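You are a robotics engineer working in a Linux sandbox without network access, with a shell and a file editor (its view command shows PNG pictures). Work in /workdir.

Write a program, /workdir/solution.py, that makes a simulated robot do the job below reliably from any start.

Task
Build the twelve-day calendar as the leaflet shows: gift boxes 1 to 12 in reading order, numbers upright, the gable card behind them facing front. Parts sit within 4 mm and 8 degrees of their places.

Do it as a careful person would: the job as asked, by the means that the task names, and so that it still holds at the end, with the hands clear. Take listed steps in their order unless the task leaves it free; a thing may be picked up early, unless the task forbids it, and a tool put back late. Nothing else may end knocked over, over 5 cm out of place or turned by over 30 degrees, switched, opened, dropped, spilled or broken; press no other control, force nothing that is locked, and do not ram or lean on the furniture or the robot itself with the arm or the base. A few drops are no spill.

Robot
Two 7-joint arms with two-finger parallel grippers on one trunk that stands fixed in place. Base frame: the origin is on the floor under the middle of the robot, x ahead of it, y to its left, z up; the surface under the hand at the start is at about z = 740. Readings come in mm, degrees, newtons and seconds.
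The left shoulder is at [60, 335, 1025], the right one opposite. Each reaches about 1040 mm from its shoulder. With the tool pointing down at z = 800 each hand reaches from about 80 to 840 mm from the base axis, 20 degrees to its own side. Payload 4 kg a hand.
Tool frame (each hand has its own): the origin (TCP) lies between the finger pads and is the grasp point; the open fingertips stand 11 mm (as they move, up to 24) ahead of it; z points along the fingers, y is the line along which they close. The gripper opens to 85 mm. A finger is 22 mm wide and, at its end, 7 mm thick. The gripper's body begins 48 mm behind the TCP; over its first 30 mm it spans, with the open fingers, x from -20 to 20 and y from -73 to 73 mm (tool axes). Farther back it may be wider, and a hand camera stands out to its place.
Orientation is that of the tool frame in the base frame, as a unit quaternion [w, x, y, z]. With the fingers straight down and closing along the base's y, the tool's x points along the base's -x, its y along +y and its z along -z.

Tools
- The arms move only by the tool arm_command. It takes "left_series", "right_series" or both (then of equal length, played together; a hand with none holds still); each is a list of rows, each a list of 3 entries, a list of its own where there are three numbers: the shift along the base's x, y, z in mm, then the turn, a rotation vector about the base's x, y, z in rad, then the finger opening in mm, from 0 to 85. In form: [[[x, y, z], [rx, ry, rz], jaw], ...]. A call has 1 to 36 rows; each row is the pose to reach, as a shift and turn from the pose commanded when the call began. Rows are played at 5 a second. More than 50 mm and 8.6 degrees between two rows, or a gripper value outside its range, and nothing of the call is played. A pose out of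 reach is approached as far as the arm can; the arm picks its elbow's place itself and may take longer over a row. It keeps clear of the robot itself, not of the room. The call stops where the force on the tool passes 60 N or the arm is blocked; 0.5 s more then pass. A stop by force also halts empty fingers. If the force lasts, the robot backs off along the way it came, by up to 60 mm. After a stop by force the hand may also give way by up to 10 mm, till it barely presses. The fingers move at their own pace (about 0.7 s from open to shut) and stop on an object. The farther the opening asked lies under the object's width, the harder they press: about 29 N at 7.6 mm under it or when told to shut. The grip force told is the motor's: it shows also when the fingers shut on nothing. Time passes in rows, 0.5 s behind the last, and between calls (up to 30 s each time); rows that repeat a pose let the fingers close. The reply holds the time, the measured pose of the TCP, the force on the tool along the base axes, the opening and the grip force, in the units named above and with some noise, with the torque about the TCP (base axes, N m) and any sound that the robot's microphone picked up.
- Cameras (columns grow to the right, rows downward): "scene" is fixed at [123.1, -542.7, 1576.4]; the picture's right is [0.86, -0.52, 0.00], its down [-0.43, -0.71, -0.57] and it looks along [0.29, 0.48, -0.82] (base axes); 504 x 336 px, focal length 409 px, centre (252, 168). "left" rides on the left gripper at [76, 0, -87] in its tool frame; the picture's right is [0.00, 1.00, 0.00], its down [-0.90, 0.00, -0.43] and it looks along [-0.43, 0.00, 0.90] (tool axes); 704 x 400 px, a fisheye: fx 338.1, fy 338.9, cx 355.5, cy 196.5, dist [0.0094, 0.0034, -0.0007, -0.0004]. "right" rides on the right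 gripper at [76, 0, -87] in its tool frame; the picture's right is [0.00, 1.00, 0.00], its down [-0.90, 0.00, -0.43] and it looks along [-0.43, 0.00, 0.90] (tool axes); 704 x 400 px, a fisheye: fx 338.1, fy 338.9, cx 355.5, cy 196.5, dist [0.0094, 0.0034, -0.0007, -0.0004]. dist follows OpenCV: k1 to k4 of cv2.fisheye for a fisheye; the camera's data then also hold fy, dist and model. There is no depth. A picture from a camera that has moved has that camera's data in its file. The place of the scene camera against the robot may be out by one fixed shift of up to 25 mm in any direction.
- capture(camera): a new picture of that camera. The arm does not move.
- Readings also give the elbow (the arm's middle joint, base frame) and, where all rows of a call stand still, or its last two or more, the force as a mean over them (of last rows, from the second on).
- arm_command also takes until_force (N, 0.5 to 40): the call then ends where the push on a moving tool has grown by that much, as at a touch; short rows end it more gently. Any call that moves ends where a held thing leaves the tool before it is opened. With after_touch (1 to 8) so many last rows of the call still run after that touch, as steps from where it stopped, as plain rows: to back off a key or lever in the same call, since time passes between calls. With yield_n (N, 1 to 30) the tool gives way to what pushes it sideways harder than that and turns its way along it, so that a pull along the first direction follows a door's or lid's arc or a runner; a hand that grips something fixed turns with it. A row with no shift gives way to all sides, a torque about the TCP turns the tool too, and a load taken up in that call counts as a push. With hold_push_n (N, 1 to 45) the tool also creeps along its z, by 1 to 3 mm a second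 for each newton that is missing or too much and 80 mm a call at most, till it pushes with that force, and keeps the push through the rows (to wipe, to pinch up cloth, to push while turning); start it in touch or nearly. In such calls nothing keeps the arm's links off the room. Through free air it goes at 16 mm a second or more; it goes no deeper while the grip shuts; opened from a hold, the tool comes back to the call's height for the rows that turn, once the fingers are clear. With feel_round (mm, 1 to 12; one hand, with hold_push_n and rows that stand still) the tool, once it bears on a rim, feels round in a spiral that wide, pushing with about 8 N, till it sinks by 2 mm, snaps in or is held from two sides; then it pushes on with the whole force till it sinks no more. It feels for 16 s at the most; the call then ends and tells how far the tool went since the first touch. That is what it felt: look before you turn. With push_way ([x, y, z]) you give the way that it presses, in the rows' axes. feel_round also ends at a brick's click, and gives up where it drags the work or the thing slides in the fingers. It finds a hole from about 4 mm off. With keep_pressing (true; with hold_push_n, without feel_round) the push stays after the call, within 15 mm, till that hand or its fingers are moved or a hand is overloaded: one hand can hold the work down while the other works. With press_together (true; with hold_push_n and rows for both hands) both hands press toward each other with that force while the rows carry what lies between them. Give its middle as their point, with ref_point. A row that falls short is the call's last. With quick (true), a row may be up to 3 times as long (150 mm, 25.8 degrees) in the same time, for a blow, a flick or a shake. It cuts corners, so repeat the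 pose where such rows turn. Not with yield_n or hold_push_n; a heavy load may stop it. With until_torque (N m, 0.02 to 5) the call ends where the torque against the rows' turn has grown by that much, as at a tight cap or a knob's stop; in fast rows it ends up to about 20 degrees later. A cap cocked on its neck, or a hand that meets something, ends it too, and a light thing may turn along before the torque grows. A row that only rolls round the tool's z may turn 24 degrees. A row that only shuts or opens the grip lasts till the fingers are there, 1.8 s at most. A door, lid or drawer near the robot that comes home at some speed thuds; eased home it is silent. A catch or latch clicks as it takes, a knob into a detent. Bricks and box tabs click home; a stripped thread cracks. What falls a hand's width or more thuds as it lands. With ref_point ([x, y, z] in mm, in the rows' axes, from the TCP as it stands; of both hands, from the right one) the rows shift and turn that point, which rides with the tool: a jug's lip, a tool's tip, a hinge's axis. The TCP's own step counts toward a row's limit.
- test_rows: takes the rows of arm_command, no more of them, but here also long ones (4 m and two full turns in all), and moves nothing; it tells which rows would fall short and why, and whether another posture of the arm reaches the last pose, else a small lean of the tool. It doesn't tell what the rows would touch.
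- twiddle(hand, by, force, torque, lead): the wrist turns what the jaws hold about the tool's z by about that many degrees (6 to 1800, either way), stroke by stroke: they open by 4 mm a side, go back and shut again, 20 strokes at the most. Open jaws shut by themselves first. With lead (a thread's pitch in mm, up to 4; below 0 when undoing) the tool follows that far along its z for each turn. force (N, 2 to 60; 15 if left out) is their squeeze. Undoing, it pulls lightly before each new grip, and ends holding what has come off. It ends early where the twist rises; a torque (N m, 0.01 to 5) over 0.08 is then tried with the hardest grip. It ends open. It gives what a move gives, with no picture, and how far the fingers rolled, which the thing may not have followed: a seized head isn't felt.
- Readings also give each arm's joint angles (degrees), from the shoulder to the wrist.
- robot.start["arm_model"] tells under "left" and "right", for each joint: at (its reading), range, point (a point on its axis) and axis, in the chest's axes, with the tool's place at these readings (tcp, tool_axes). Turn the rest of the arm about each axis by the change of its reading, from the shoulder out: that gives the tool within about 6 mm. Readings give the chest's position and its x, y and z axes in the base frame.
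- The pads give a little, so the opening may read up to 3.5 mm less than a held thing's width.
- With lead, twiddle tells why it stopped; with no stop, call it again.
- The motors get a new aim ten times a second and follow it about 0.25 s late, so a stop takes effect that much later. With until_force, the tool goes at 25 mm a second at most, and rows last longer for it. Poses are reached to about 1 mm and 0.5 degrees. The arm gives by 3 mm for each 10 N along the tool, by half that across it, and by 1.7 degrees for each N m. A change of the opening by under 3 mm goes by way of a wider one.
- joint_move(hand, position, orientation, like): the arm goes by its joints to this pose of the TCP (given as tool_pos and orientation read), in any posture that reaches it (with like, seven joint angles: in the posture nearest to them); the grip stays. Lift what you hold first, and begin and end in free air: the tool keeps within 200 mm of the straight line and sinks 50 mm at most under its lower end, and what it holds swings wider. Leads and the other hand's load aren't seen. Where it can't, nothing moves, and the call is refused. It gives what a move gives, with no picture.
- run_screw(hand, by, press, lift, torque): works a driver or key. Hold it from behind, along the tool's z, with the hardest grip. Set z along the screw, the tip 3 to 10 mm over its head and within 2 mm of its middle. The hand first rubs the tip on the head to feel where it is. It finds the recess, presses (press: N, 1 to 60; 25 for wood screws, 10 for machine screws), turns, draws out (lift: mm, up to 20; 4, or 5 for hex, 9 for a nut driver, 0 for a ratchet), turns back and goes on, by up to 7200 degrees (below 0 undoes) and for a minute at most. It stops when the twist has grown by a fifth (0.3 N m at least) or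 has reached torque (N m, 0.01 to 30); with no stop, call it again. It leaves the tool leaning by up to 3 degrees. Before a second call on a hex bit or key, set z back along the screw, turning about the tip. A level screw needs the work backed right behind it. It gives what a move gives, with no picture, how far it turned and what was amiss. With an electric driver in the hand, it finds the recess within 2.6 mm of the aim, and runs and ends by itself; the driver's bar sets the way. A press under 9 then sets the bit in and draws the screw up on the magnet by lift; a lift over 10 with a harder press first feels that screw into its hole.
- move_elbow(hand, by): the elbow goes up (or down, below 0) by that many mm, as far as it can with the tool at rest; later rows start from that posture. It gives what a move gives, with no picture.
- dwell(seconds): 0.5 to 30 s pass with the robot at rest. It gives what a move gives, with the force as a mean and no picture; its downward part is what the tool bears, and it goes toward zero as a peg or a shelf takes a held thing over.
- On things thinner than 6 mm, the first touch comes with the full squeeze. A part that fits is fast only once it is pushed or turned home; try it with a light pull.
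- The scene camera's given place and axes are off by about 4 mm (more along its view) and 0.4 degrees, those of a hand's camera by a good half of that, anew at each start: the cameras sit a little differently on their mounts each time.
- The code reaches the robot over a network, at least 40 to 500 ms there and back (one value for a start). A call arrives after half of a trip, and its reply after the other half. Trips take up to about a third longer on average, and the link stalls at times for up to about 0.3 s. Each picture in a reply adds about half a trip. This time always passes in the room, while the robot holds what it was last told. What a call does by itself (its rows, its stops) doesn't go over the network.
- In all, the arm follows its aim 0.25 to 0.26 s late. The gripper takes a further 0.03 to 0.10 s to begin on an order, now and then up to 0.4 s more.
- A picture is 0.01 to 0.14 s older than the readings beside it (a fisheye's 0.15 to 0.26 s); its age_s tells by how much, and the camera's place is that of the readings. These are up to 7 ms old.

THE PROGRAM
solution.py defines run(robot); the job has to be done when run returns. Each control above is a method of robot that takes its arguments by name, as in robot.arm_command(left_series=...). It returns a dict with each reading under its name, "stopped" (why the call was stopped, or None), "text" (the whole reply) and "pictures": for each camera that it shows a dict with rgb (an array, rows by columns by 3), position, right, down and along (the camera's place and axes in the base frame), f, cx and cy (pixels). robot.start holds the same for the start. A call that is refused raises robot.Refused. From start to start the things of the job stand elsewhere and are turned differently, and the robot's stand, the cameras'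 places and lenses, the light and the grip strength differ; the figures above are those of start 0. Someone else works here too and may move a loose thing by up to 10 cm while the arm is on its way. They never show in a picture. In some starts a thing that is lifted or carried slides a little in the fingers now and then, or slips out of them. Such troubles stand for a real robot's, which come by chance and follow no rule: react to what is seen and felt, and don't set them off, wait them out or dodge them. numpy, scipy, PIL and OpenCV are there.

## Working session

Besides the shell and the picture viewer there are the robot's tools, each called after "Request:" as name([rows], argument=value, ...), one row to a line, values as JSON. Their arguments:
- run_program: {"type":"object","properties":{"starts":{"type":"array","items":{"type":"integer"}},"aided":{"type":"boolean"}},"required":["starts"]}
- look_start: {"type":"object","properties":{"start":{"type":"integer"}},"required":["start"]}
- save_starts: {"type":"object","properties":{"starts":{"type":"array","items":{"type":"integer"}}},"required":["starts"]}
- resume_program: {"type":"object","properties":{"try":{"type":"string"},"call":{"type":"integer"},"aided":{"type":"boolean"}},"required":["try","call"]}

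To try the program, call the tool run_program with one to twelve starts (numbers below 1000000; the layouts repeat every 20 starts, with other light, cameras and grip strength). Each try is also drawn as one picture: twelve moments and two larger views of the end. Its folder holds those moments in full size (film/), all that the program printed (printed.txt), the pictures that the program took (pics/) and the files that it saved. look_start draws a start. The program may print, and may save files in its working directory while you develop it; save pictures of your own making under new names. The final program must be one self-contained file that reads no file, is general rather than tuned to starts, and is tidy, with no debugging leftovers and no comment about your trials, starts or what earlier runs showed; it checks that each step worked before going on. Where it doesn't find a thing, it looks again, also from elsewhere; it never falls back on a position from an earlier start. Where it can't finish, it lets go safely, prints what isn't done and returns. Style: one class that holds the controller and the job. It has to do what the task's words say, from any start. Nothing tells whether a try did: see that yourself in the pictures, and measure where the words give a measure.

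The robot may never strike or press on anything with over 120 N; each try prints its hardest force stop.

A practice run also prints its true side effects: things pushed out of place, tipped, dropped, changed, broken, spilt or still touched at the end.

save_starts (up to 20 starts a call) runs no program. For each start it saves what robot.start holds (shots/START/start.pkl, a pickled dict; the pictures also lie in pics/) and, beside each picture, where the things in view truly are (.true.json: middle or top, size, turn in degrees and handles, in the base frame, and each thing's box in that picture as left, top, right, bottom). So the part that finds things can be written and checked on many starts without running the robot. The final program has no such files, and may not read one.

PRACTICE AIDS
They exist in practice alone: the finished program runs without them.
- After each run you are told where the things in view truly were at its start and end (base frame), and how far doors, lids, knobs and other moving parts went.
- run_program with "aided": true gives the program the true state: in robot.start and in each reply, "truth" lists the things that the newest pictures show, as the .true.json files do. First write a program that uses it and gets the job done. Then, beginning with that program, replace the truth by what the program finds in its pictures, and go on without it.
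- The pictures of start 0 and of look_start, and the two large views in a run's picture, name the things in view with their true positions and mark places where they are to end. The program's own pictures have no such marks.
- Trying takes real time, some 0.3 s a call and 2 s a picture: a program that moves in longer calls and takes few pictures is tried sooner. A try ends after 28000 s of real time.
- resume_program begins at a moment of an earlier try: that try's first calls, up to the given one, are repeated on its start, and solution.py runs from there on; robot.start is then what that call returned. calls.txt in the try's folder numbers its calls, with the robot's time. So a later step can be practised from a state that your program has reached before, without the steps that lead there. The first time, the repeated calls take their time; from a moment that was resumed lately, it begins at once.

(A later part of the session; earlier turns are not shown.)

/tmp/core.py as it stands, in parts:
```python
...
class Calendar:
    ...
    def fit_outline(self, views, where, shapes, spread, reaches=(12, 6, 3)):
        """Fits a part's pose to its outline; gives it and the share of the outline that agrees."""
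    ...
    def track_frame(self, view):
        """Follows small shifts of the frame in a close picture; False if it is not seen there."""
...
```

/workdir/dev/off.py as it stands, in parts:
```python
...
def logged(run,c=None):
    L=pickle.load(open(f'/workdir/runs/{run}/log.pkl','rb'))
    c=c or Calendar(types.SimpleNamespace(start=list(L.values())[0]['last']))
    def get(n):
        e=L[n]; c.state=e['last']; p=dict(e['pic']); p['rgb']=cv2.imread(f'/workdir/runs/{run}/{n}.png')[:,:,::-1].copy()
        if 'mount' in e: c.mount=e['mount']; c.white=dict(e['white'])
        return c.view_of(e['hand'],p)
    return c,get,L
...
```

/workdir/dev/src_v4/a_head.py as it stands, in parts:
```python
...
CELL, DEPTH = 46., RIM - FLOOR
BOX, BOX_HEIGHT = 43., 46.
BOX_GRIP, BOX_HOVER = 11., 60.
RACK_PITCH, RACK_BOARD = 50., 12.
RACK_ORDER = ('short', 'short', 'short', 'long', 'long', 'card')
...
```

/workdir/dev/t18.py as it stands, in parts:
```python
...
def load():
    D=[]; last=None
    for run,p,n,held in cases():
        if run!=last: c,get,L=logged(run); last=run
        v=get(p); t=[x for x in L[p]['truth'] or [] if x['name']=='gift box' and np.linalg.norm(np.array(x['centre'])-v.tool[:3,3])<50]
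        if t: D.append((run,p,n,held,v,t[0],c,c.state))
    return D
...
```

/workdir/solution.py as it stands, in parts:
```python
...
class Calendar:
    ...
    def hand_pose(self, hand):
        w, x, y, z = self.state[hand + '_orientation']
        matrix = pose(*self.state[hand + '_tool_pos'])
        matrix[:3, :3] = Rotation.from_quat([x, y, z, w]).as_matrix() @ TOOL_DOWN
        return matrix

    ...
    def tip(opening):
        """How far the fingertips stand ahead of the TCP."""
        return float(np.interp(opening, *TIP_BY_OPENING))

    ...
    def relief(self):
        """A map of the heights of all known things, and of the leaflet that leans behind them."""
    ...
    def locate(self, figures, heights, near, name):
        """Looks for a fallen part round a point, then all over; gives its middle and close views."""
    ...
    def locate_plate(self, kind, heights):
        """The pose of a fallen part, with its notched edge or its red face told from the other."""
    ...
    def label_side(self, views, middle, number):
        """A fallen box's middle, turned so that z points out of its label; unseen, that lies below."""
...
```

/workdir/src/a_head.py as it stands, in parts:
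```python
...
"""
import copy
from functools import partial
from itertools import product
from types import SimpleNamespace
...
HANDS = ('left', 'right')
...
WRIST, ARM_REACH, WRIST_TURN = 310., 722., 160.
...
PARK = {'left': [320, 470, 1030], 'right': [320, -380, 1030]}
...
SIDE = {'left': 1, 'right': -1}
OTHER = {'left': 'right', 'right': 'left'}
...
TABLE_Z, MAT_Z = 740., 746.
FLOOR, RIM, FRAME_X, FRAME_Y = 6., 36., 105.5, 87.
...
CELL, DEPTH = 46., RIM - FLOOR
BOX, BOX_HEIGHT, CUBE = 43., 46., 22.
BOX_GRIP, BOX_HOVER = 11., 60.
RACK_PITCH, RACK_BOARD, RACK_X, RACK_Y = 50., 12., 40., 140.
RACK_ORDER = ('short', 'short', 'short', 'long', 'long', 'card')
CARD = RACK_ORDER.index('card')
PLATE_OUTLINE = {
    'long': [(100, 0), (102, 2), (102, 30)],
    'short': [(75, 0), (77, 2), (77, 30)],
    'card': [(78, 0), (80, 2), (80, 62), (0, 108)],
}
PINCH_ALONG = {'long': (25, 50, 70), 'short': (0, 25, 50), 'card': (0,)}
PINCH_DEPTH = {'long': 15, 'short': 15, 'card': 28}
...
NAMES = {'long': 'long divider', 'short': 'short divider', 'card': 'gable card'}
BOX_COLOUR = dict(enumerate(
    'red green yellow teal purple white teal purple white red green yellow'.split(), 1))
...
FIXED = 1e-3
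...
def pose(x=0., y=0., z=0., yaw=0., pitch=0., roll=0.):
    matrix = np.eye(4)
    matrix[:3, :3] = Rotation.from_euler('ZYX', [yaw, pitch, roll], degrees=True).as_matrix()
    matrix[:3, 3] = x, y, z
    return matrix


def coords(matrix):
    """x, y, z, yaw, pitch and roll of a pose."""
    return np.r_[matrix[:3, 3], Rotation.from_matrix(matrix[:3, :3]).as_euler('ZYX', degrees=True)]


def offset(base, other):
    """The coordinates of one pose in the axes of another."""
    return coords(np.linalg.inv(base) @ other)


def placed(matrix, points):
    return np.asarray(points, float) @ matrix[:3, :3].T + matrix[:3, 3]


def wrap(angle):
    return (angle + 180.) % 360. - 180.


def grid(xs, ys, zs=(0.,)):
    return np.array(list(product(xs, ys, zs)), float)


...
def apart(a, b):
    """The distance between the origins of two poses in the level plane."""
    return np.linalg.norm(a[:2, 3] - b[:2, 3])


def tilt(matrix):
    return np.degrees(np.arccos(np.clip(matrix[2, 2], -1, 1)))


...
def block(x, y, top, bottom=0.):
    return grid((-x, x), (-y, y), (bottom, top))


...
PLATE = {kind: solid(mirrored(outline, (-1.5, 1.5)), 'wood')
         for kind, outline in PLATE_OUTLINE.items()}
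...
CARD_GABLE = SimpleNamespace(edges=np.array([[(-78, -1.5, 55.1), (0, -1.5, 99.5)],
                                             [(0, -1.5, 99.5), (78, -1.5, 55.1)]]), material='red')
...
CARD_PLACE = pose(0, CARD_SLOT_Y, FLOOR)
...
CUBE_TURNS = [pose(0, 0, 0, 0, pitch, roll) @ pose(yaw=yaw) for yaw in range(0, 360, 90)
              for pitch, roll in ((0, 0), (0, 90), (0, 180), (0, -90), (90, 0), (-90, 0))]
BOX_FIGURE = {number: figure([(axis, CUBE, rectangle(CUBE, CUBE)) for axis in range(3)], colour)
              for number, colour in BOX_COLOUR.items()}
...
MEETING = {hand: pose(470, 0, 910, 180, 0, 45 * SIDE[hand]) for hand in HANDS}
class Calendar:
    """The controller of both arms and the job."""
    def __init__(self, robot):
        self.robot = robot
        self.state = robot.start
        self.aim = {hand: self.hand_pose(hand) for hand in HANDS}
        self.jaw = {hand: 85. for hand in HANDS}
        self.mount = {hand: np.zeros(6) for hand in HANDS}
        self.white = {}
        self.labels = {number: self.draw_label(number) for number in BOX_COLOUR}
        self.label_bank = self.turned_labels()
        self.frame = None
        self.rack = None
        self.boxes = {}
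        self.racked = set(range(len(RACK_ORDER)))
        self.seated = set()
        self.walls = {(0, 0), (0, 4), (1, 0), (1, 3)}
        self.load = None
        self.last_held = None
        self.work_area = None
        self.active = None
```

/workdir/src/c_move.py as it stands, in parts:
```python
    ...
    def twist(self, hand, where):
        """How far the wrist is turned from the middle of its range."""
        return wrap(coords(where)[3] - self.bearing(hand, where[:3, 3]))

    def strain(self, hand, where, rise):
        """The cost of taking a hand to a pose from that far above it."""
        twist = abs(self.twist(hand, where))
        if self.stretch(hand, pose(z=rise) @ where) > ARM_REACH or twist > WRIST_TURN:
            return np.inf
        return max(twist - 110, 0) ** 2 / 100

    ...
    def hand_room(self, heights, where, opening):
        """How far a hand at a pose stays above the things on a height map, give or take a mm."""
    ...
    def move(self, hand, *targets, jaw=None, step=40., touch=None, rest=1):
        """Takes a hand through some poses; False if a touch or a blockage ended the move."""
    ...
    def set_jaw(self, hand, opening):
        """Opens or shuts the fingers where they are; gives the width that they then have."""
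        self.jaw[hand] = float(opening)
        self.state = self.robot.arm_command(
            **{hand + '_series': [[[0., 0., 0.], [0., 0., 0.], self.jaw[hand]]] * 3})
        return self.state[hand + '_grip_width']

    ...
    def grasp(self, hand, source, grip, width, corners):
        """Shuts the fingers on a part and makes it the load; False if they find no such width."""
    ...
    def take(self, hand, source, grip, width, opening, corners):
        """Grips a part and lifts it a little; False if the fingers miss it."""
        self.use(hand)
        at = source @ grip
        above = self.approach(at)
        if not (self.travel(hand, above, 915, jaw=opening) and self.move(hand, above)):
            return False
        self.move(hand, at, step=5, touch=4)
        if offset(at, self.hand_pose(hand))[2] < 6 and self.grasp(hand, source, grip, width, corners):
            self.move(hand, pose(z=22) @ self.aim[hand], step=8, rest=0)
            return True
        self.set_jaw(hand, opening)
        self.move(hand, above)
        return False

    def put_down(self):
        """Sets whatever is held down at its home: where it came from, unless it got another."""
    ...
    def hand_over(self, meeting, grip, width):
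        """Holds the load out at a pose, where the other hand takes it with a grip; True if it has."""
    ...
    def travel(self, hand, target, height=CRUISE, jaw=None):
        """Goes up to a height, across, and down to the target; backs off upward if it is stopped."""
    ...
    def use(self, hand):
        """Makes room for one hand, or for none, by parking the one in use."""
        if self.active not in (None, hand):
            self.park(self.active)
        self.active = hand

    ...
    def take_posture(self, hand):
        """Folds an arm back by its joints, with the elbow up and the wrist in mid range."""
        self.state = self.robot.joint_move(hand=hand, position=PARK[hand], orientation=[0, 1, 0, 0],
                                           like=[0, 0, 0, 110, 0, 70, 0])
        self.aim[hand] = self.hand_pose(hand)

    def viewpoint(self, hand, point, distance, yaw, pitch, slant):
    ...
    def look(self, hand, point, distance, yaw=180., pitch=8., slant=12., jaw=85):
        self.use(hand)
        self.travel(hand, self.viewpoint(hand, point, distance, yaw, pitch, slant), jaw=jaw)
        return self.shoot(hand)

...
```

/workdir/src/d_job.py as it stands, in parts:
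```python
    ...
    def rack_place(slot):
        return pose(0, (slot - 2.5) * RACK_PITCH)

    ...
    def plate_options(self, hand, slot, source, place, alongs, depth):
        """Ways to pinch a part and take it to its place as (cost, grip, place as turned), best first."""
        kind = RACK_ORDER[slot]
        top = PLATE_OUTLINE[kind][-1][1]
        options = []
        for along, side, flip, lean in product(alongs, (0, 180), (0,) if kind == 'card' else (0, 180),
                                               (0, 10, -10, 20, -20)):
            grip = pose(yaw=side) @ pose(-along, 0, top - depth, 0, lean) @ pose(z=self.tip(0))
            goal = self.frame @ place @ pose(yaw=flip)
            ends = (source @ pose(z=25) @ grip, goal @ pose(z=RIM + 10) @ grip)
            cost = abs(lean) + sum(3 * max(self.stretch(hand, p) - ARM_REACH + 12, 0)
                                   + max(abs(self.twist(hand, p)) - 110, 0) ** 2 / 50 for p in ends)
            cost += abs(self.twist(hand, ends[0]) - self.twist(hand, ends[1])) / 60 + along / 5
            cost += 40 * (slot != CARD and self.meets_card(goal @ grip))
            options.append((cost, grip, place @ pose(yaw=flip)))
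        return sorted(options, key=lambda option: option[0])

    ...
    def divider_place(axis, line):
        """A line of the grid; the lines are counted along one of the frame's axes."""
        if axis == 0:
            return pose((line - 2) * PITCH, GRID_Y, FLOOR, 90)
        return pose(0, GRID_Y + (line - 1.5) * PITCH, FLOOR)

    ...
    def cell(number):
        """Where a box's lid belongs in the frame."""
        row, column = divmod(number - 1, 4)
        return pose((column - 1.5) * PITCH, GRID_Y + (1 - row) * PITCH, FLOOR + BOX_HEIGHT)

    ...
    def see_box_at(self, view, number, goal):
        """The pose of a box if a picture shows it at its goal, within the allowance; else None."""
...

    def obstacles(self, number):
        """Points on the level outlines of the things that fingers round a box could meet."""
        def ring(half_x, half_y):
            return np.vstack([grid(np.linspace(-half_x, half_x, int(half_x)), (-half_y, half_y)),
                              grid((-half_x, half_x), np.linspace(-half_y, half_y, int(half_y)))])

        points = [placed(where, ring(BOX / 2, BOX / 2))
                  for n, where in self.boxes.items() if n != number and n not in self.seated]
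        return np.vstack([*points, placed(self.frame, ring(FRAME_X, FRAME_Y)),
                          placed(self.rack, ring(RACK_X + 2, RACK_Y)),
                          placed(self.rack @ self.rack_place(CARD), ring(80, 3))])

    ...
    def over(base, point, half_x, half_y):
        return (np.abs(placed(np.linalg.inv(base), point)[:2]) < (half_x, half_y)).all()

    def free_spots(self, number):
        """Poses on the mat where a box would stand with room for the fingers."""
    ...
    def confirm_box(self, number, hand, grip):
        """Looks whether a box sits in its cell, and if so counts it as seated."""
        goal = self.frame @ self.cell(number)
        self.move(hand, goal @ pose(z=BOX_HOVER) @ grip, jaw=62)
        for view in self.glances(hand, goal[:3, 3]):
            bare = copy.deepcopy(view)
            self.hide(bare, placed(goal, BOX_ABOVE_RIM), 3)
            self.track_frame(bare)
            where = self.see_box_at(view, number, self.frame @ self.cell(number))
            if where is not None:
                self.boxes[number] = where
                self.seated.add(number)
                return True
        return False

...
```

View /workdir/view/a.png

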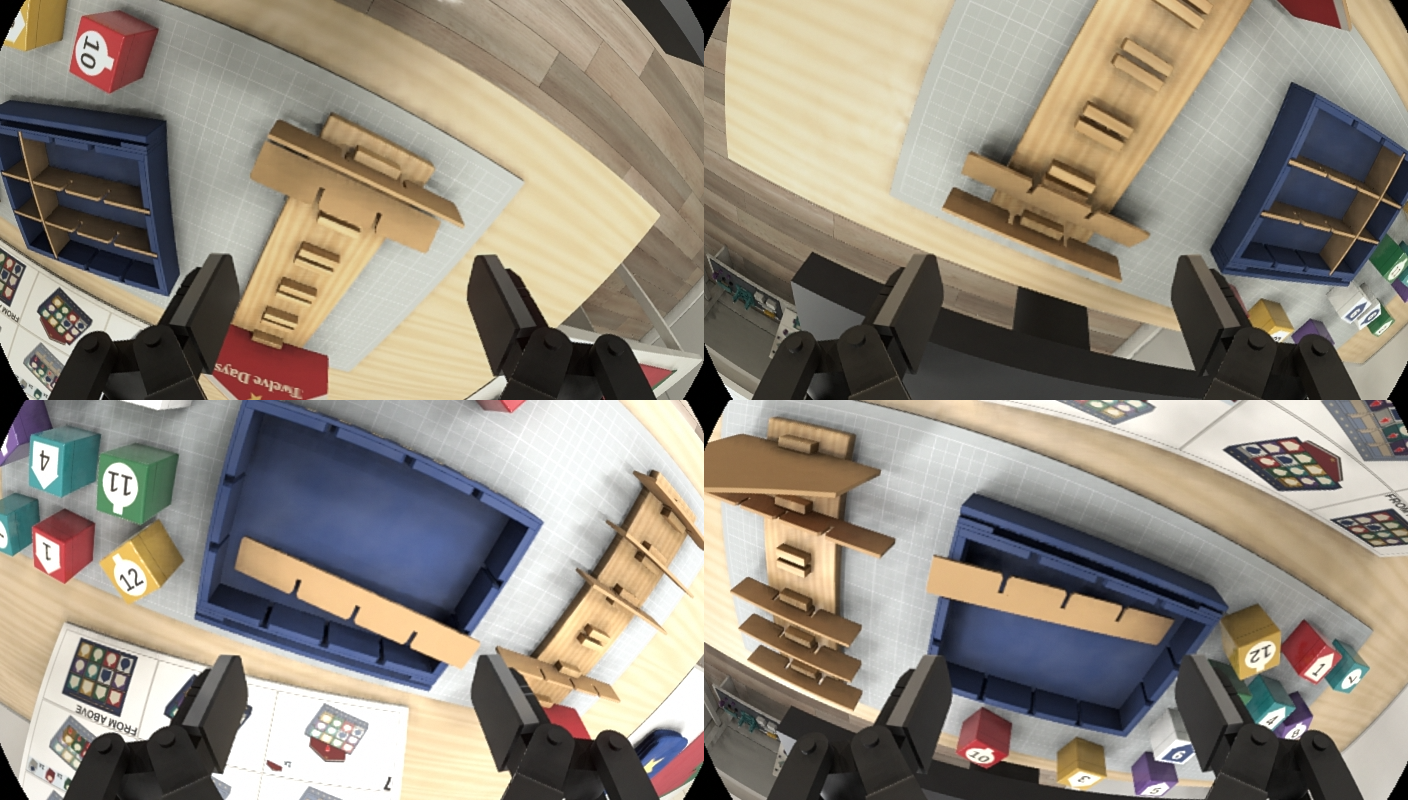

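```bash
cd /workdir && python3 - <<'E'
def sub(p,*pairs):
    s=open(p).read()
    for a,b in pairs:
        assert s.count(a)==1,(p,a,s.count(a))
        s=s.replace(a,b)
    open(p,'w').write(s)
sub('src/a_head.py',
("'long': (25, 50, 70), 'short'","'long': (25, -25, 50, 70), 'short'"),
("        self.last_held = None\n","        self.last_held = None\n        self.misses = []\n"))
sub('src/d_job.py',("/ 60 + along / 5","/ 60 + abs(along) / 5"))
sub('src/c_move.py',
('''        if not (self.travel(hand, above, 915, jaw=opening) and self.move(hand, above)):
            return False
        self.move(hand, at, step=5, touch=4)
        if offset(at, self.hand_pose(hand))[2] < 6 and self.grasp(hand, source, grip, width, corners):
            self.move(hand, pose(z=22) @ self.aim[hand], step=8, rest=0)
            return True
        self.set_jaw(hand, opening)
        self.move(hand, above)
        return False
''','''        if self.travel(hand, above, 915, jaw=opening) and self.move(hand, above):
            self.move(hand, at, step=5, touch=4)
            deep_enough = offset(at, self.hand_pose(hand))[2] < 6
            if deep_enough and self.grasp(hand, source, grip, width, corners):
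                self.move(hand, pose(z=22) @ self.aim[hand], step=8, rest=0)
                return True
            self.set_jaw(hand, opening)
            self.move(hand, above)
        self.misses.append(at[:3, 3])
        return False
'''))
E
cat > src/f_rescue.py <<'E'
    # ------------------------------------------------------------------ recovering fallen parts

    def best_plan(self, plans, source, name):
        """The cheapest plan for a grip, with a dislike of places where the fingers have missed."""
        def cost(plan):
            at = (source @ plan.grip)[:3, 3]
            return plan.cost + 60 * sum(np.linalg.norm(at - miss) < 15 for miss in self.misses)

        best = min(plans, key=cost, default=None)
        if best is None:
            raise RuntimeError(f'{name} lies where the fingers cannot grip it')
        return best

    def upright_plans(self, hand, slot, source, place, heights):
        """Plans to pinch a part that has stayed on its lower edge."""
        kind = RACK_ORDER[slot]
        pinches = self.plate_options(hand, slot, source, place, PINCH_ALONG[kind], PINCH_DEPTH[kind])
        for (cost, grip, turned), opening in product(pinches, (20, 12)):
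            at = source @ grip
            if (tilt(source) < 55 and abs(self.twist(hand, at)) < WRIST_TURN
                    and self.hand_room(heights, at, opening) > 0):
                yield SimpleNamespace(cost=cost + tilt(at) / 2 - opening, hand=hand, grip=grip,
                                      width=3, opening=opening, turned=turned, meeting=None)

    def crosswise_grips(self, hand, kind, source, face, skew, heights):
        """Grips across a lying part's width, skewed against its face: cost, grip, width, opening."""
        outline = np.transpose([(0, PLATE_OUTLINE[kind][-1][1]), PLATE_OUTLINE[kind][2]])
        for share, lean, play in product(np.linspace(-1, 1, 11), (0, 15, -15), (14, 9)):
            x = share * (outline[0, 1] - 10)
            span = np.interp(abs(x) - 11, *outline)
            width, drop = span * np.cos(np.radians(skew)), span * abs(np.sin(np.radians(skew))) / 2
            grip = (pose(x, 0, span / 2) @ face @ pose(pitch=lean, roll=skew)
                    @ pose(z=self.tip(width) - 5.5 - drop))
            at = source @ grip
            cost = self.strain(hand, at, 30) + tilt(at) / 2 + abs(lean) + 2 * abs(skew) - play
            if cost < np.inf and tilt(at) < 50 and width + play <= 85:
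                shortfall = max(2 - self.hand_room(heights, at, width + play), 0)
                if shortfall < 13:
                    yield cost + 8 * shortfall, grip, width, width + play

    def flat_plans(self, hand, slot, source, place, heights):
        """Plans to grip a lying part across its width and pass it on, which stands it up."""
        kind, taker = RACK_ORDER[slot], OTHER[hand]
        face = min((pose(yaw=yaw, roll=90 * SIDE[hand]) for yaw in (0, 180)),
                   key=lambda face: tilt(source @ face))
        middle = pose(z=PLATE_OUTLINE[kind][2][1] / 2)
        fingers = grid((0,), (0,), (-20, 70))
        for skew in (0, 12, -12, 26, -26):
            meeting = MEETING[hand] @ np.linalg.inv(middle @ face @ pose(roll=skew / 2))
            pinches = [option for option in self.plate_options(taker, slot, meeting, place,
                                                               PINCH_ALONG[kind], PINCH_DEPTH[kind])
                       if abs(self.twist(taker, meeting @ option[1])) < 90]
            for cost, grip, width, opening in self.crosswise_grips(hand, kind, source, face, skew,
                                                                   heights):
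                for more, pinch, turned in pinches:
                    gaps = (placed(pinch, fingers) - placed(grip, fingers))[:, 0]
                    if gaps.min() > 50 or gaps.max() < -50:
                        yield SimpleNamespace(cost=cost + more + 30, hand=hand, grip=grip,
                                              width=width, opening=opening, turned=turned,
                                              meeting=meeting, pinch=pinch)
                        break

    def recover_plate(self, slot, place):
        """Finds a fallen part and gets it upright into a hand; gives its place as turned."""
        kind, heights = RACK_ORDER[slot], self.relief()
        source = self.locate_plate(kind, heights)
        self.last_held = source[:3, 3]
        plans = [plan for hand, planner in product(HANDS, (self.upright_plans, self.flat_plans))
                 for plan in planner(hand, slot, source, place, heights)]
        plan = self.best_plan(plans, source, 'the ' + NAMES[kind])
        self.take(plan.hand, source, plan.grip, plan.width, plan.opening, PLATE[kind].corners)
        if self.load and plan.meeting is not None and self.hand_over(plan.meeting, plan.pinch, 3):
            self.load.home = self.rack @ self.rack_place(slot) @ plan.pinch
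        return plan.turned

    def cube_grip(self, side, lean=0):
        """A grip on a box, in the axes of its middle, from the side that a turn points out of."""
        return side @ pose(0, 0, CUBE - BOX_GRIP, 0, lean) @ pose(z=self.tip(BOX))

    def fallen_box_plans(self, middle, heights):
        """Plans to lift a fallen box; with a roll, it is passed on to bring its label upward."""
        for hand, side, lean, opening in product(HANDS, CUBE_TURNS, (0, 14, -14, 28, -28), (60, 53)):
            grip = self.cube_grip(side, lean)
            at = middle @ grip
            cost = self.strain(hand, at, 30) + tilt(at) / 2 + abs(lean) - 2 * opening
            if tilt(middle @ side) > 55 or cost == np.inf or self.hand_room(heights, at, opening) < 0:
                continue
            facing = {roll: round(SIDE[hand] * (pose(yaw=roll) @ side.T)[1, 2])
                      for roll in (0, 90, -90)}
            roll = max(facing, key=facing.get)
            if side[2, 2] > .5:
                roll = None
            elif lean == 0 and (facing[roll] > 0 or side[2, 2] < -.5):
                cost += 50 - 30 * facing[roll]
            else:
                cost, roll = cost + 90, None
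            yield SimpleNamespace(cost=cost, hand=hand, grip=grip, side=side, opening=opening,
                                  roll=roll)

    def lift_box(self, number, middle, heights):
        """Takes a fallen box into a hand, if it can; gives the side from which it is then held."""
        plan = self.best_plan(self.fallen_box_plans(middle, heights), middle, f'box {number}')
        self.last_held = middle[:3, 3]
        self.take(plan.hand, middle, plan.grip, CUBE_WIDTH, plan.opening,
                  block(CUBE, CUBE, CUBE, -CUBE))
        if not self.load or plan.roll is None:
            return plan.side
        meeting = MEETING[plan.hand] @ pose(yaw=plan.roll) @ plan.side.T
        side = np.linalg.inv(meeting) @ MEETING[OTHER[plan.hand]] @ pose(yaw=0 if plan.roll else 90)
        self.hand_over(meeting, self.cube_grip(side), CUBE_WIDTH)
        return side

    def stand_box(self, number, side, heights):
        """Puts a held box down on a free spot with one side up; gives the pose of its middle."""
        hand, grip = self.load.hand, np.linalg.inv(self.load.held)
        rests = [spot @ pose(z=-BOX_HEIGHT / 2) @ side.T for spot in self.free_spots(number)]
        goal, obstacles = self.frame @ self.cell(number), self.obstacles(number)

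        def cost(rest):
            room = np.linalg.norm(obstacles[:, :2] - rest[:2, 3], axis=1).min()
            return (self.strain(hand, rest @ grip, BOX_HOVER) + apart(rest, goal) / 20
                    - min(room, 60) + max(-SIDE[hand] * rest[1, 3], 0) / 10)

        for rest in sorted(rests, key=cost):
            if cost(rest) < np.inf and self.hand_room(heights, rest @ grip, 60) > 0:
                self.load.home = rest @ grip
                self.put_down()
                return rest
        raise RuntimeError(f'there is no free spot for box {number}')

    def recover_box(self, number, near):
        """Finds a fallen box and stands it on the mat, label up, unless it fell into its place."""
        for _ in range(6):
            heights = self.relief()
            middle, views = self.locate([BOX_FIGURE[number]], heights, near, f'box {number}')
            if any(self.count_seated(view, number) for view in views):
                return
            middle = self.label_side(views, middle, number)
            in_frame = self.over(self.frame, middle[:3, 3], FRAME_X, FRAME_Y)
            if in_frame or middle[2, 3] > MAT_Z + CUBE + 5 or tilt(middle) > 6:
                side = self.lift_box(number, middle, heights)
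                if not self.load:
                    near = self.last_held
                    continue
                middle = self.stand_box(number, side, heights)
            near = middle[:3, 3]
            if tilt(middle) <= 6:
                self.boxes[number] = pose(*near[:2], MAT_Z + BOX_HEIGHT, coords(middle)[3])
                return
        raise RuntimeError(f'box {number} could not be stood up')

E
python3 - <<'E'
def sub(p,*pairs):
    s=open(p).read()
    for a,b in pairs:
        assert s.count(a)==1,(p,a,s.count(a))
        s=s.replace(a,b)
    open(p,'w').write(s)
sub('/workdir/src/a_head.py',("BOX, BOX_HEIGHT, CUBE = 43., 46., 22.\n","BOX, BOX_HEIGHT = 43., 46.\nCUBE, CUBE_WIDTH = 22., 44.5\n"))
sub('/workdir/src/d_job.py',
('''            where = self.see_box_at(view, number, self.frame @ self.cell(number))
            if where is not None:
                self.boxes[number] = where
                self.seated.add(number)
                return True
''','''            if self.count_seated(view, number):
                return True
'''),
('''    def obstacles(self, number):
''','''    def count_seated(self, view, number):
        """Counts a box as seated if a picture shows it in its cell; tells whether it does."""
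        where = self.see_box_at(view, number, self.frame @ self.cell(number))
        if where is not None:
            self.boxes[number] = where
            self.seated.add(number)
        return where is not None

    def obstacles(self, number):
'''),
('"""Looks whether a box sits in its cell, and if so counts it as seated."""','"""Looks whether a box that was let go sits in its cell."""'))
E
cat > dev/t25.py <<'E'
from pcases import *
def case(run,p,slot,src):
    c,get,L=logged(run); p=[k for k in L if int(k[1:])<=p][-1]; e=L[p]
    for k in ('frame','rack','boxes','walls','seated','racked','work_area'): setattr(c,k,copy.deepcopy(e[k]))
    c.locate_plate=lambda *a:pose(*src); c.misses=[]; c.load=None
    place=CARD_PLACE if slot==5 else c.divider_place(*{3:(1,2),4:(1,1),2:(0,1),1:(0,2),0:(0,3)}[slot])
    bp=c.best_plan
    def best(plans,source,name):
        pl=bp(plans,source,name); at=source@pl.grip; H=c.relief()
        print(run,len(plans),'cost %.0f'%pl.cost,pl.hand,coords(pl.grip).round(),'w %.0f %.0f'%(pl.width,pl.opening),'at',coords(at).round(),'room %.1f'%c.hand_room(H,at,pl.opening), *([] if pl.meeting is None else [coords(pl.meeting@pl.grip).round(),coords(pl.meeting@pl.pinch).round()]))
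        c.misses.append(at[:3,3]); return pl
    c.best_plan=best; c.take=lambda *a:None
    for _ in range(3):
        t=time.time()
        try: c.recover_plate(slot,place)
        except RuntimeError as x: print(run,x); break
    print('%.1fs'%(time.time()-t))
case('021_start23',214,1,[463.5,191.3,774.3,87,-0.1,-119.4])
case('021_start26',61,3,[594.8,82.2,771.1,-91.9,9.4,-88.6])
case('021_start28',120,4,[637.9,221.6,772.4,90.2,7.0,-71.9])
case('020_start21',131,0,[502.2,302.7,767.4,-108.9,6.2,-111.4])
case('020_start21',849,5,[715.5,322.5,771.9,-93.8,4.5,-105.2])
E
cat src/*.py > solution.py; cd dev; python3 t25.py 2>&1 | sed 's/\. / /g; s/  */ /g' | cut -c1-220
```

```text
021_start23 the short divider lies where the fingers cannot grip it
0.9s
021_start26 378 cost 27 left [-55 -17 15 0 0 90.] w 30 44 at [611 133 798 -92 9 1.] room 17.6 [525 12 922 180 0 45.] [445 -17 927 180 0 -45.]
021_start26 378 cost 27 left [-37 -17 15 0 0 90.] w 30 44 at [610 115 795 -92 9 1.] room 14.6 [507 12 922 180 0 45.] [445 -17 927 180 0 -45.]
021_start26 378 cost 28 left [ 37 -17 15 0 0 90.] w 30 44 at [608 43 783 -92 9 1.] room 2.6 [433 12 922 180 0 45.] [495 -17 927 180 0 -45.]
1.0s
021_start28 107 cost 32 left [-74 -17 15 0 0 90.] w 30 44 at [629 151 802 90 7 18.] room 26.1 [544 12 922 180 0 45.] [445 -17 927 180 0 -45.]
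021_start28 107 cost 32 left [-55 -17 15 0 0 90.] w 30 44 at [629 169 800 90 7 18.] room 17.7 [525 12 922 180 0 45.] [445 -17 927 180 0 -45.]
021_start28 107 cost 51 left [-37 -14 18 0 0 78.] w 29 43 at [625 187 796 90 7 6.] room 12.4 [507 9 921 180 0 39.] [445 -15 929 180 0 -39.]
0.7s
020_start21 125 cost 77 left [ 27 -14 12 0 0 102.] w 29 43 at [ 509 271 773 -109 6 -9.] room 0.5 [443 11 919 180 0 51.] [516 -18 925 172 6 -51.]
020_start21 125 cost 82 left [ 0 -17 15 0 0 90.] w 30 44 at [ 521 295 778 -109 6 -21.] room 0.7 [470 12 922 180 0 45.] [ 524 -17 927 -173 -7 -45.]
020_start21 125 cost 90 left [-54 -17 15 0 0 90.] w 30 44 at [ 538 345 784 -109 6 -21.] room -4.6 [524 12 922 180 0 45.] [466 -17 927 173 7 -45.]
0.7s
020_start21 3 cost 255 left [ 71 -2 37 15 0 102.] w 72 81 at [747 251 759 -98 19 -4.] room -0.7 [ 399 -3 915 -170 12 52.] [462 -56 955 164 12 -53.]
020_start21 3 cost 255 left [ 71 -2 37 15 0 102.] w 72 81 at [747 251 759 -98 19 -4.] room -0.7 [ 399 -3 915 -170 12 52.] [462 -56 955 164 12 -53.]
020_start21 3 cost 255 left [ 71 -2 37 15 0 102.] w 72 81 at [747 251 759 -98 19 -4.] room -0.7 [ 399 -3 915 -170 12 52.] [462 -56 955 164 12 -53.]
0.2s
```

```bash
cd /workdir && cat > src/g_main.py <<'E'
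    # ------------------------------------------------------------------ the job

    def inspect(self):
        """Looks the finished calendar over from its front; gives what is not seen to be right."""
        unseen, card_seen = set(BOX_COLOUR), False
        hand = self.active
        for dx, dy, distance in ((0, -20, 250), (-110, -70, 220), (110, -70, 220), (0, -120, 190),
                                 (60, 50, 220)):
            front, bearing = coords(self.frame)[3] + 90, self.bearing(hand, self.frame[:3, 3])
            yaw = min((front, front + 90, front - 90),
                      key=lambda yaw: max(abs(wrap(yaw - bearing)), 140))
            point = placed(self.frame, (dx, dy, FLOOR + BOX_HEIGHT))
            view = self.look(hand, point, distance, yaw, 10, 8)
            card = self.frame @ CARD_PLACE
            where, share = self.fit_outline([view], card, [CARD_GABLE], (3, 1, 3, 1, FIXED, FIXED),
                                            (6, 3))
            card_seen |= share > .5 and np.abs(offset(card, where)[:4]).max() < 4
            unseen = {n for n in unseen if not self.count_seated(view, n)}
            if card_seen and not unseen:
                break
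            self.track_frame(view)
        return [f'box {n}' for n in sorted(unseen)] + [NAMES['card']] * (not card_seen)

    def work_through(self, stage):
        """Runs the steps of a stage and strikes them off; one that fails is tried again last."""
        for name in 2 * list(stage):
            try:
                if name in stage:
                    stage[name]()
                    del stage[name]
            except (RuntimeError, self.robot.Refused) as trouble:
                print(f'Trouble: {trouble}.')
                self.put_down()
        return not stage

    def build(self):
        stages = [
            {'survey of the kit': self.survey},
            {'back long divider': partial(self.set_divider, 3, 1, 2),
             'front long divider': partial(self.set_divider, 4, 1, 1)},
            {f'short divider {n}': partial(self.set_divider, 3 - n, 0, n) for n in (1, 2, 3)},
            {f'box {n}': partial(self.set_box, n) for n in BOX_COLOUR},
            {NAMES['card']: partial(self.set_plate, CARD, CARD_PLACE)},
        ]
        if all(self.work_through(stage) for stage in stages):
            doubts = self.inspect()
            print('Not seen in place: ' + ', '.join(doubts) if doubts else 'The calendar is built.')
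        else:
            print('Not done: ' + ', '.join(name for stage in stages for name in stage))
        self.use(None)


def run(robot):
    Calendar(robot).build()
E
python3 - <<'E'
def sub(p,*pairs):
    s=open(p).read()
    for a,b in pairs:
        assert s.count(a)==1,(p,a,s.count(a))
        s=s.replace(a,b)
    open(p,'w').write(s)
sub('/workdir/src/a_head.py',("import copy\n","import copy\nfrom contextlib import suppress\n"))
sub('/workdir/src/c_move.py',
('''        self.state = self.robot.joint_move(hand=hand, position=PARK[hand], orientation=[0, 1, 0, 0],
                                           like=[0, 0, 0, 110, 0, 70, 0])
        self.aim[hand] = self.hand_pose(hand)
''','''        with suppress(self.robot.Refused):
            self.state = self.robot.joint_move(hand=hand, position=PARK[hand],
                                               orientation=[0, 1, 0, 0], like=[0, 0, 0, 110, 0, 70, 0])
            self.aim[hand] = self.hand_pose(hand)
'''))
E
awk 'length>100 {c++} END {print c}' src/*.py; awk 'length>104 {print FILENAME": "FNR": "length}' src/*.py | wc -l
```

```text
58
11
```

```bash
cd /workdir && awk 'length>100 {sub(/^src\//,"",FILENAME); print FILENAME":"FNR": "$0}' src/*.py | sed 's/:  */: /' | cut -c1-150
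```

```text
a_head.py:58: BAUBLE = [(4, 18.2), *((15.5 * np.sin(a), 15.5 * np.cos(a) - 3) for a in np.linspace(.26, 6.023, 38)),
a_head.py:126: x[free] -= np.linalg.solve(weighted @ slope + np.diag(prior), weighted @ r + prior * x[free])
a_head.py:195: BOX_FOOT = SimpleNamespace(edges=np.array([[(-21.2, -17, -BOX_HEIGHT), (-21.2, 17, -BOX_HEIGHT)]] * 2),
b_see.py:20: view.free = (np.hypot(columns - view.centre[0], rows - view.centre[1]) < 345).astype(np.uint8)
b_see.py:156: normal = tangent[:, ::-1] * [1, -1] / (np.linalg.norm(tangent, axis=1, keepdims=True) + 1e-12)
b_see.py:179: """How many points of some outlines are seen where a pose has them, and how many are in view."""
b_see.py:230: dark = np.vstack([grid(along, (CARD_SLOT_Y + 1.5,), (RIM,)), grid((-100, 100), slot_ys, (RIM,))])
b_see.py:238: total += np.clip(np.log((a[:, 2] + 4) / (b[:, 2] + 4)), -.4, .4)[seen_a & seen_b].sum()
b_see.py:293: spots = ((points[..., :2] + 32) * 4 - .5).astype(np.float32).reshape(-1, points.shape[-2], 2)
c_move.py:42: outer = np.interp(back, (0, 20, 38, 50, 88), (half + 8, half + 11, half + 24, half + 32, 73))
c_move.py:44: parts.append(grid(np.linspace(-wide, wide, 7), np.r_[ys, -ys], (back - self.tip(opening),)))
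c_move.py:46: parts += [placed(pose(yaw=yaw), grid((50,), (0,), range(80, 320, 20))) for yaw in range(0, 360, 15)]
c_move.py:91: self.move(hand, *(goal @ p @ np.linalg.inv(held) for p in path), step=8, touch=touch, rest=3)
c_move.py:163: self.move(load.hand, self.within_reach(load.hand, pose(z=40) @ self.aim[load.hand]), step=5)
c_move.py:172: """Holds the load out at a pose, where the other hand takes it with a grip; True if it has."""
c_move.py:196: """Goes up to a height, across, and down to the target; backs off upward if it is stopped."""
c_move.py:221: orientation=[0, 1, 0, 0], like=[0, 0, 0, 110, 0, 70, 0])
c_move.py:225: """The hand's pose that puts its camera that far above a point, at a slant from the vertical."""
c_move.py:235: """Pictures of a point: one from where the hand is, then some from around it, past any glare."""
c_move.py:239: where = self.at_height(pose(*point, yaw) @ pose(*shift), max(CRUISE + 20, point[2] + 110))
c_move.py:257: if self.hand_room(heights, self.viewpoint(hand, point, distance - 10, *angles), 85) > 0:
d_job.py:4: """Finds the frame anew in some views, by its rim or the boxes in it; False if they hide it."""
d_job.py:31: """The top edges of the frame, and of the dividers in it, that lie across one of its axes."""
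d_job.py:39: cell = (k - (counts[axis] - 1) / 2) * across + (j - (counts[1 - axis] - 1) / 2) * along
d_job.py:48: """Follows small shifts of the frame by the boxes in it; False if too few of them are seen."""
d_job.py:49: labels = [SimpleNamespace(edges=placed(np.linalg.inv(self.frame) @ self.boxes[n], LABEL[n].edges),
d_job.py:128: corners = [placed(self.frame, FRAME.corners), placed(self.rack, grid((-40, 40), (-130, 130))),
d_job.py:184: """Ways to pinch a part and take it to its place as (cost, grip, place as turned), best first."""
d_job.py:188: for along, side, flip, lean in product(alongs, (0, 180), (0,) if kind == 'card' else (0, 180),
d_job.py:207: _, grip, turned = self.plate_options('left', slot, source, place, (along,), depth)[0]
d_job.py:221: height = MAT_Z + (70 if kind == 'card' else 130) - placed(held, PLATE[kind].corners)[:, 2].min()
d_job.py:321: """Finds a box again; unless two views agree that it stands on the mat, it counts as fallen."""
d_job.py:327: and number in self.update_boxes([self.look(self.active, near, 200, 180, -6, 30)])
d_job.py:367: return np.array([np.min(side * ys[side * ys > 0], initial=99.) for side in (1, -1)]) - BOX / 2
d_job.py:386: cost += 15 * (hand != self.active) + 8 * (final and self.has_neighbour(number, grip))
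d_job.py:423: if not any(number in self.update_boxes([view]) for view in self.glances(hand, expected[:3, 3])):
e_hunt.py:17: bodies = [np.insert(self.work_area[:, 0].astype(float), 2, MAT_Z, axis=1), placed(self.frame, FRAME.corners),
e_hunt.py:18: placed(self.frame @ pose(y=GRID_Y), block(2 * PITCH - 1.5, 1.5 * PITCH - 1.5, FLOOR)),
e_hunt.py:20: behind = MAP_CORNER[0] + MAP_STEP * np.arange(MAP_SIZE[1]) - self.work_area[..., 0].max() - 70
e_hunt.py:21: heights = np.tile(TABLE_Z + np.clip(2 * behind, 0, 300), (MAP_SIZE[0], 1)).astype(np.float32)
e_hunt.py:44: like = np.clip((tint - least) / .25, 0, 1) * np.exp(-(wrap(hue - HUE[colour]) / 25) ** 2)
e_hunt.py:51: spots = (self.project(view, points) + .5).astype(int).clip(0, np.array(layers.shape[1::-1]) - 1)
e_hunt.py:55: """For many poses of a part, how well its colour ends at the edges that the views would show."""
e_hunt.py:56: probes = np.vstack([part.points - min(gap, 3) * part.outward, part.points + gap * part.outward])
e_hunt.py:60: facing = np.maximum(np.abs(eye) - part.half, 0) / np.linalg.norm(eye, axis=1, keepdims=True)
e_hunt.py:70: counts = facing[:, part.axes] * inner[..., 5] * outer[..., 5] * exposed * (.2 + .8 * inner[..., 4])
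e_hunt.py:98: centres = dice.choice(cloud, count, p=odds / odds.sum()) - np.einsum('nij,nj->ni', turns, within)
e_hunt.py:100: for keep, spread in ((300, 7), (150, 5), (80, 4), (40, 3), (20, 2), (8, 1.5), (4, 1), (1, 0)):
e_hunt.py:102: scores *= np.clip(1 + (self.clearance(heights, centres) - part.half.min() + 8) / 10, 0, 1)
e_hunt.py:111: @ Rotation.from_rotvec(size / levers * dice.normal(size=centres.shape)).as_matrix())
e_hunt.py:117: """Looks for a fallen part round a point, then all over; gives its middle and close views."""
e_hunt.py:145: middle, views = self.locate(PLATE_FIGURES[kind], heights, self.last_held, 'the ' + NAMES[kind])
e_hunt.py:154: """A fallen box's middle, turned so that z points out of its label; unseen, that lies below."""
e_hunt.py:160: lid, _ = self.fit_outline([view], lid, [LABEL[number]], (2, 2, FIXED, 2, FIXED, FIXED), (5, 2))
f_rescue.py:17: pinches = self.plate_options(hand, slot, source, place, PINCH_ALONG[kind], PINCH_DEPTH[kind])
f_rescue.py:26: """Grips across a lying part's width, skewed against its face: cost, grip, width, opening."""
f_rescue.py:82: for hand, side, lean, opening in product(HANDS, CUBE_TURNS, (0, 14, -14, 28, -28), (60, 53)):
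f_rescue.py:86: if tilt(middle @ side) > 55 or cost == np.inf or self.hand_room(heights, at, opening) < 0:
```

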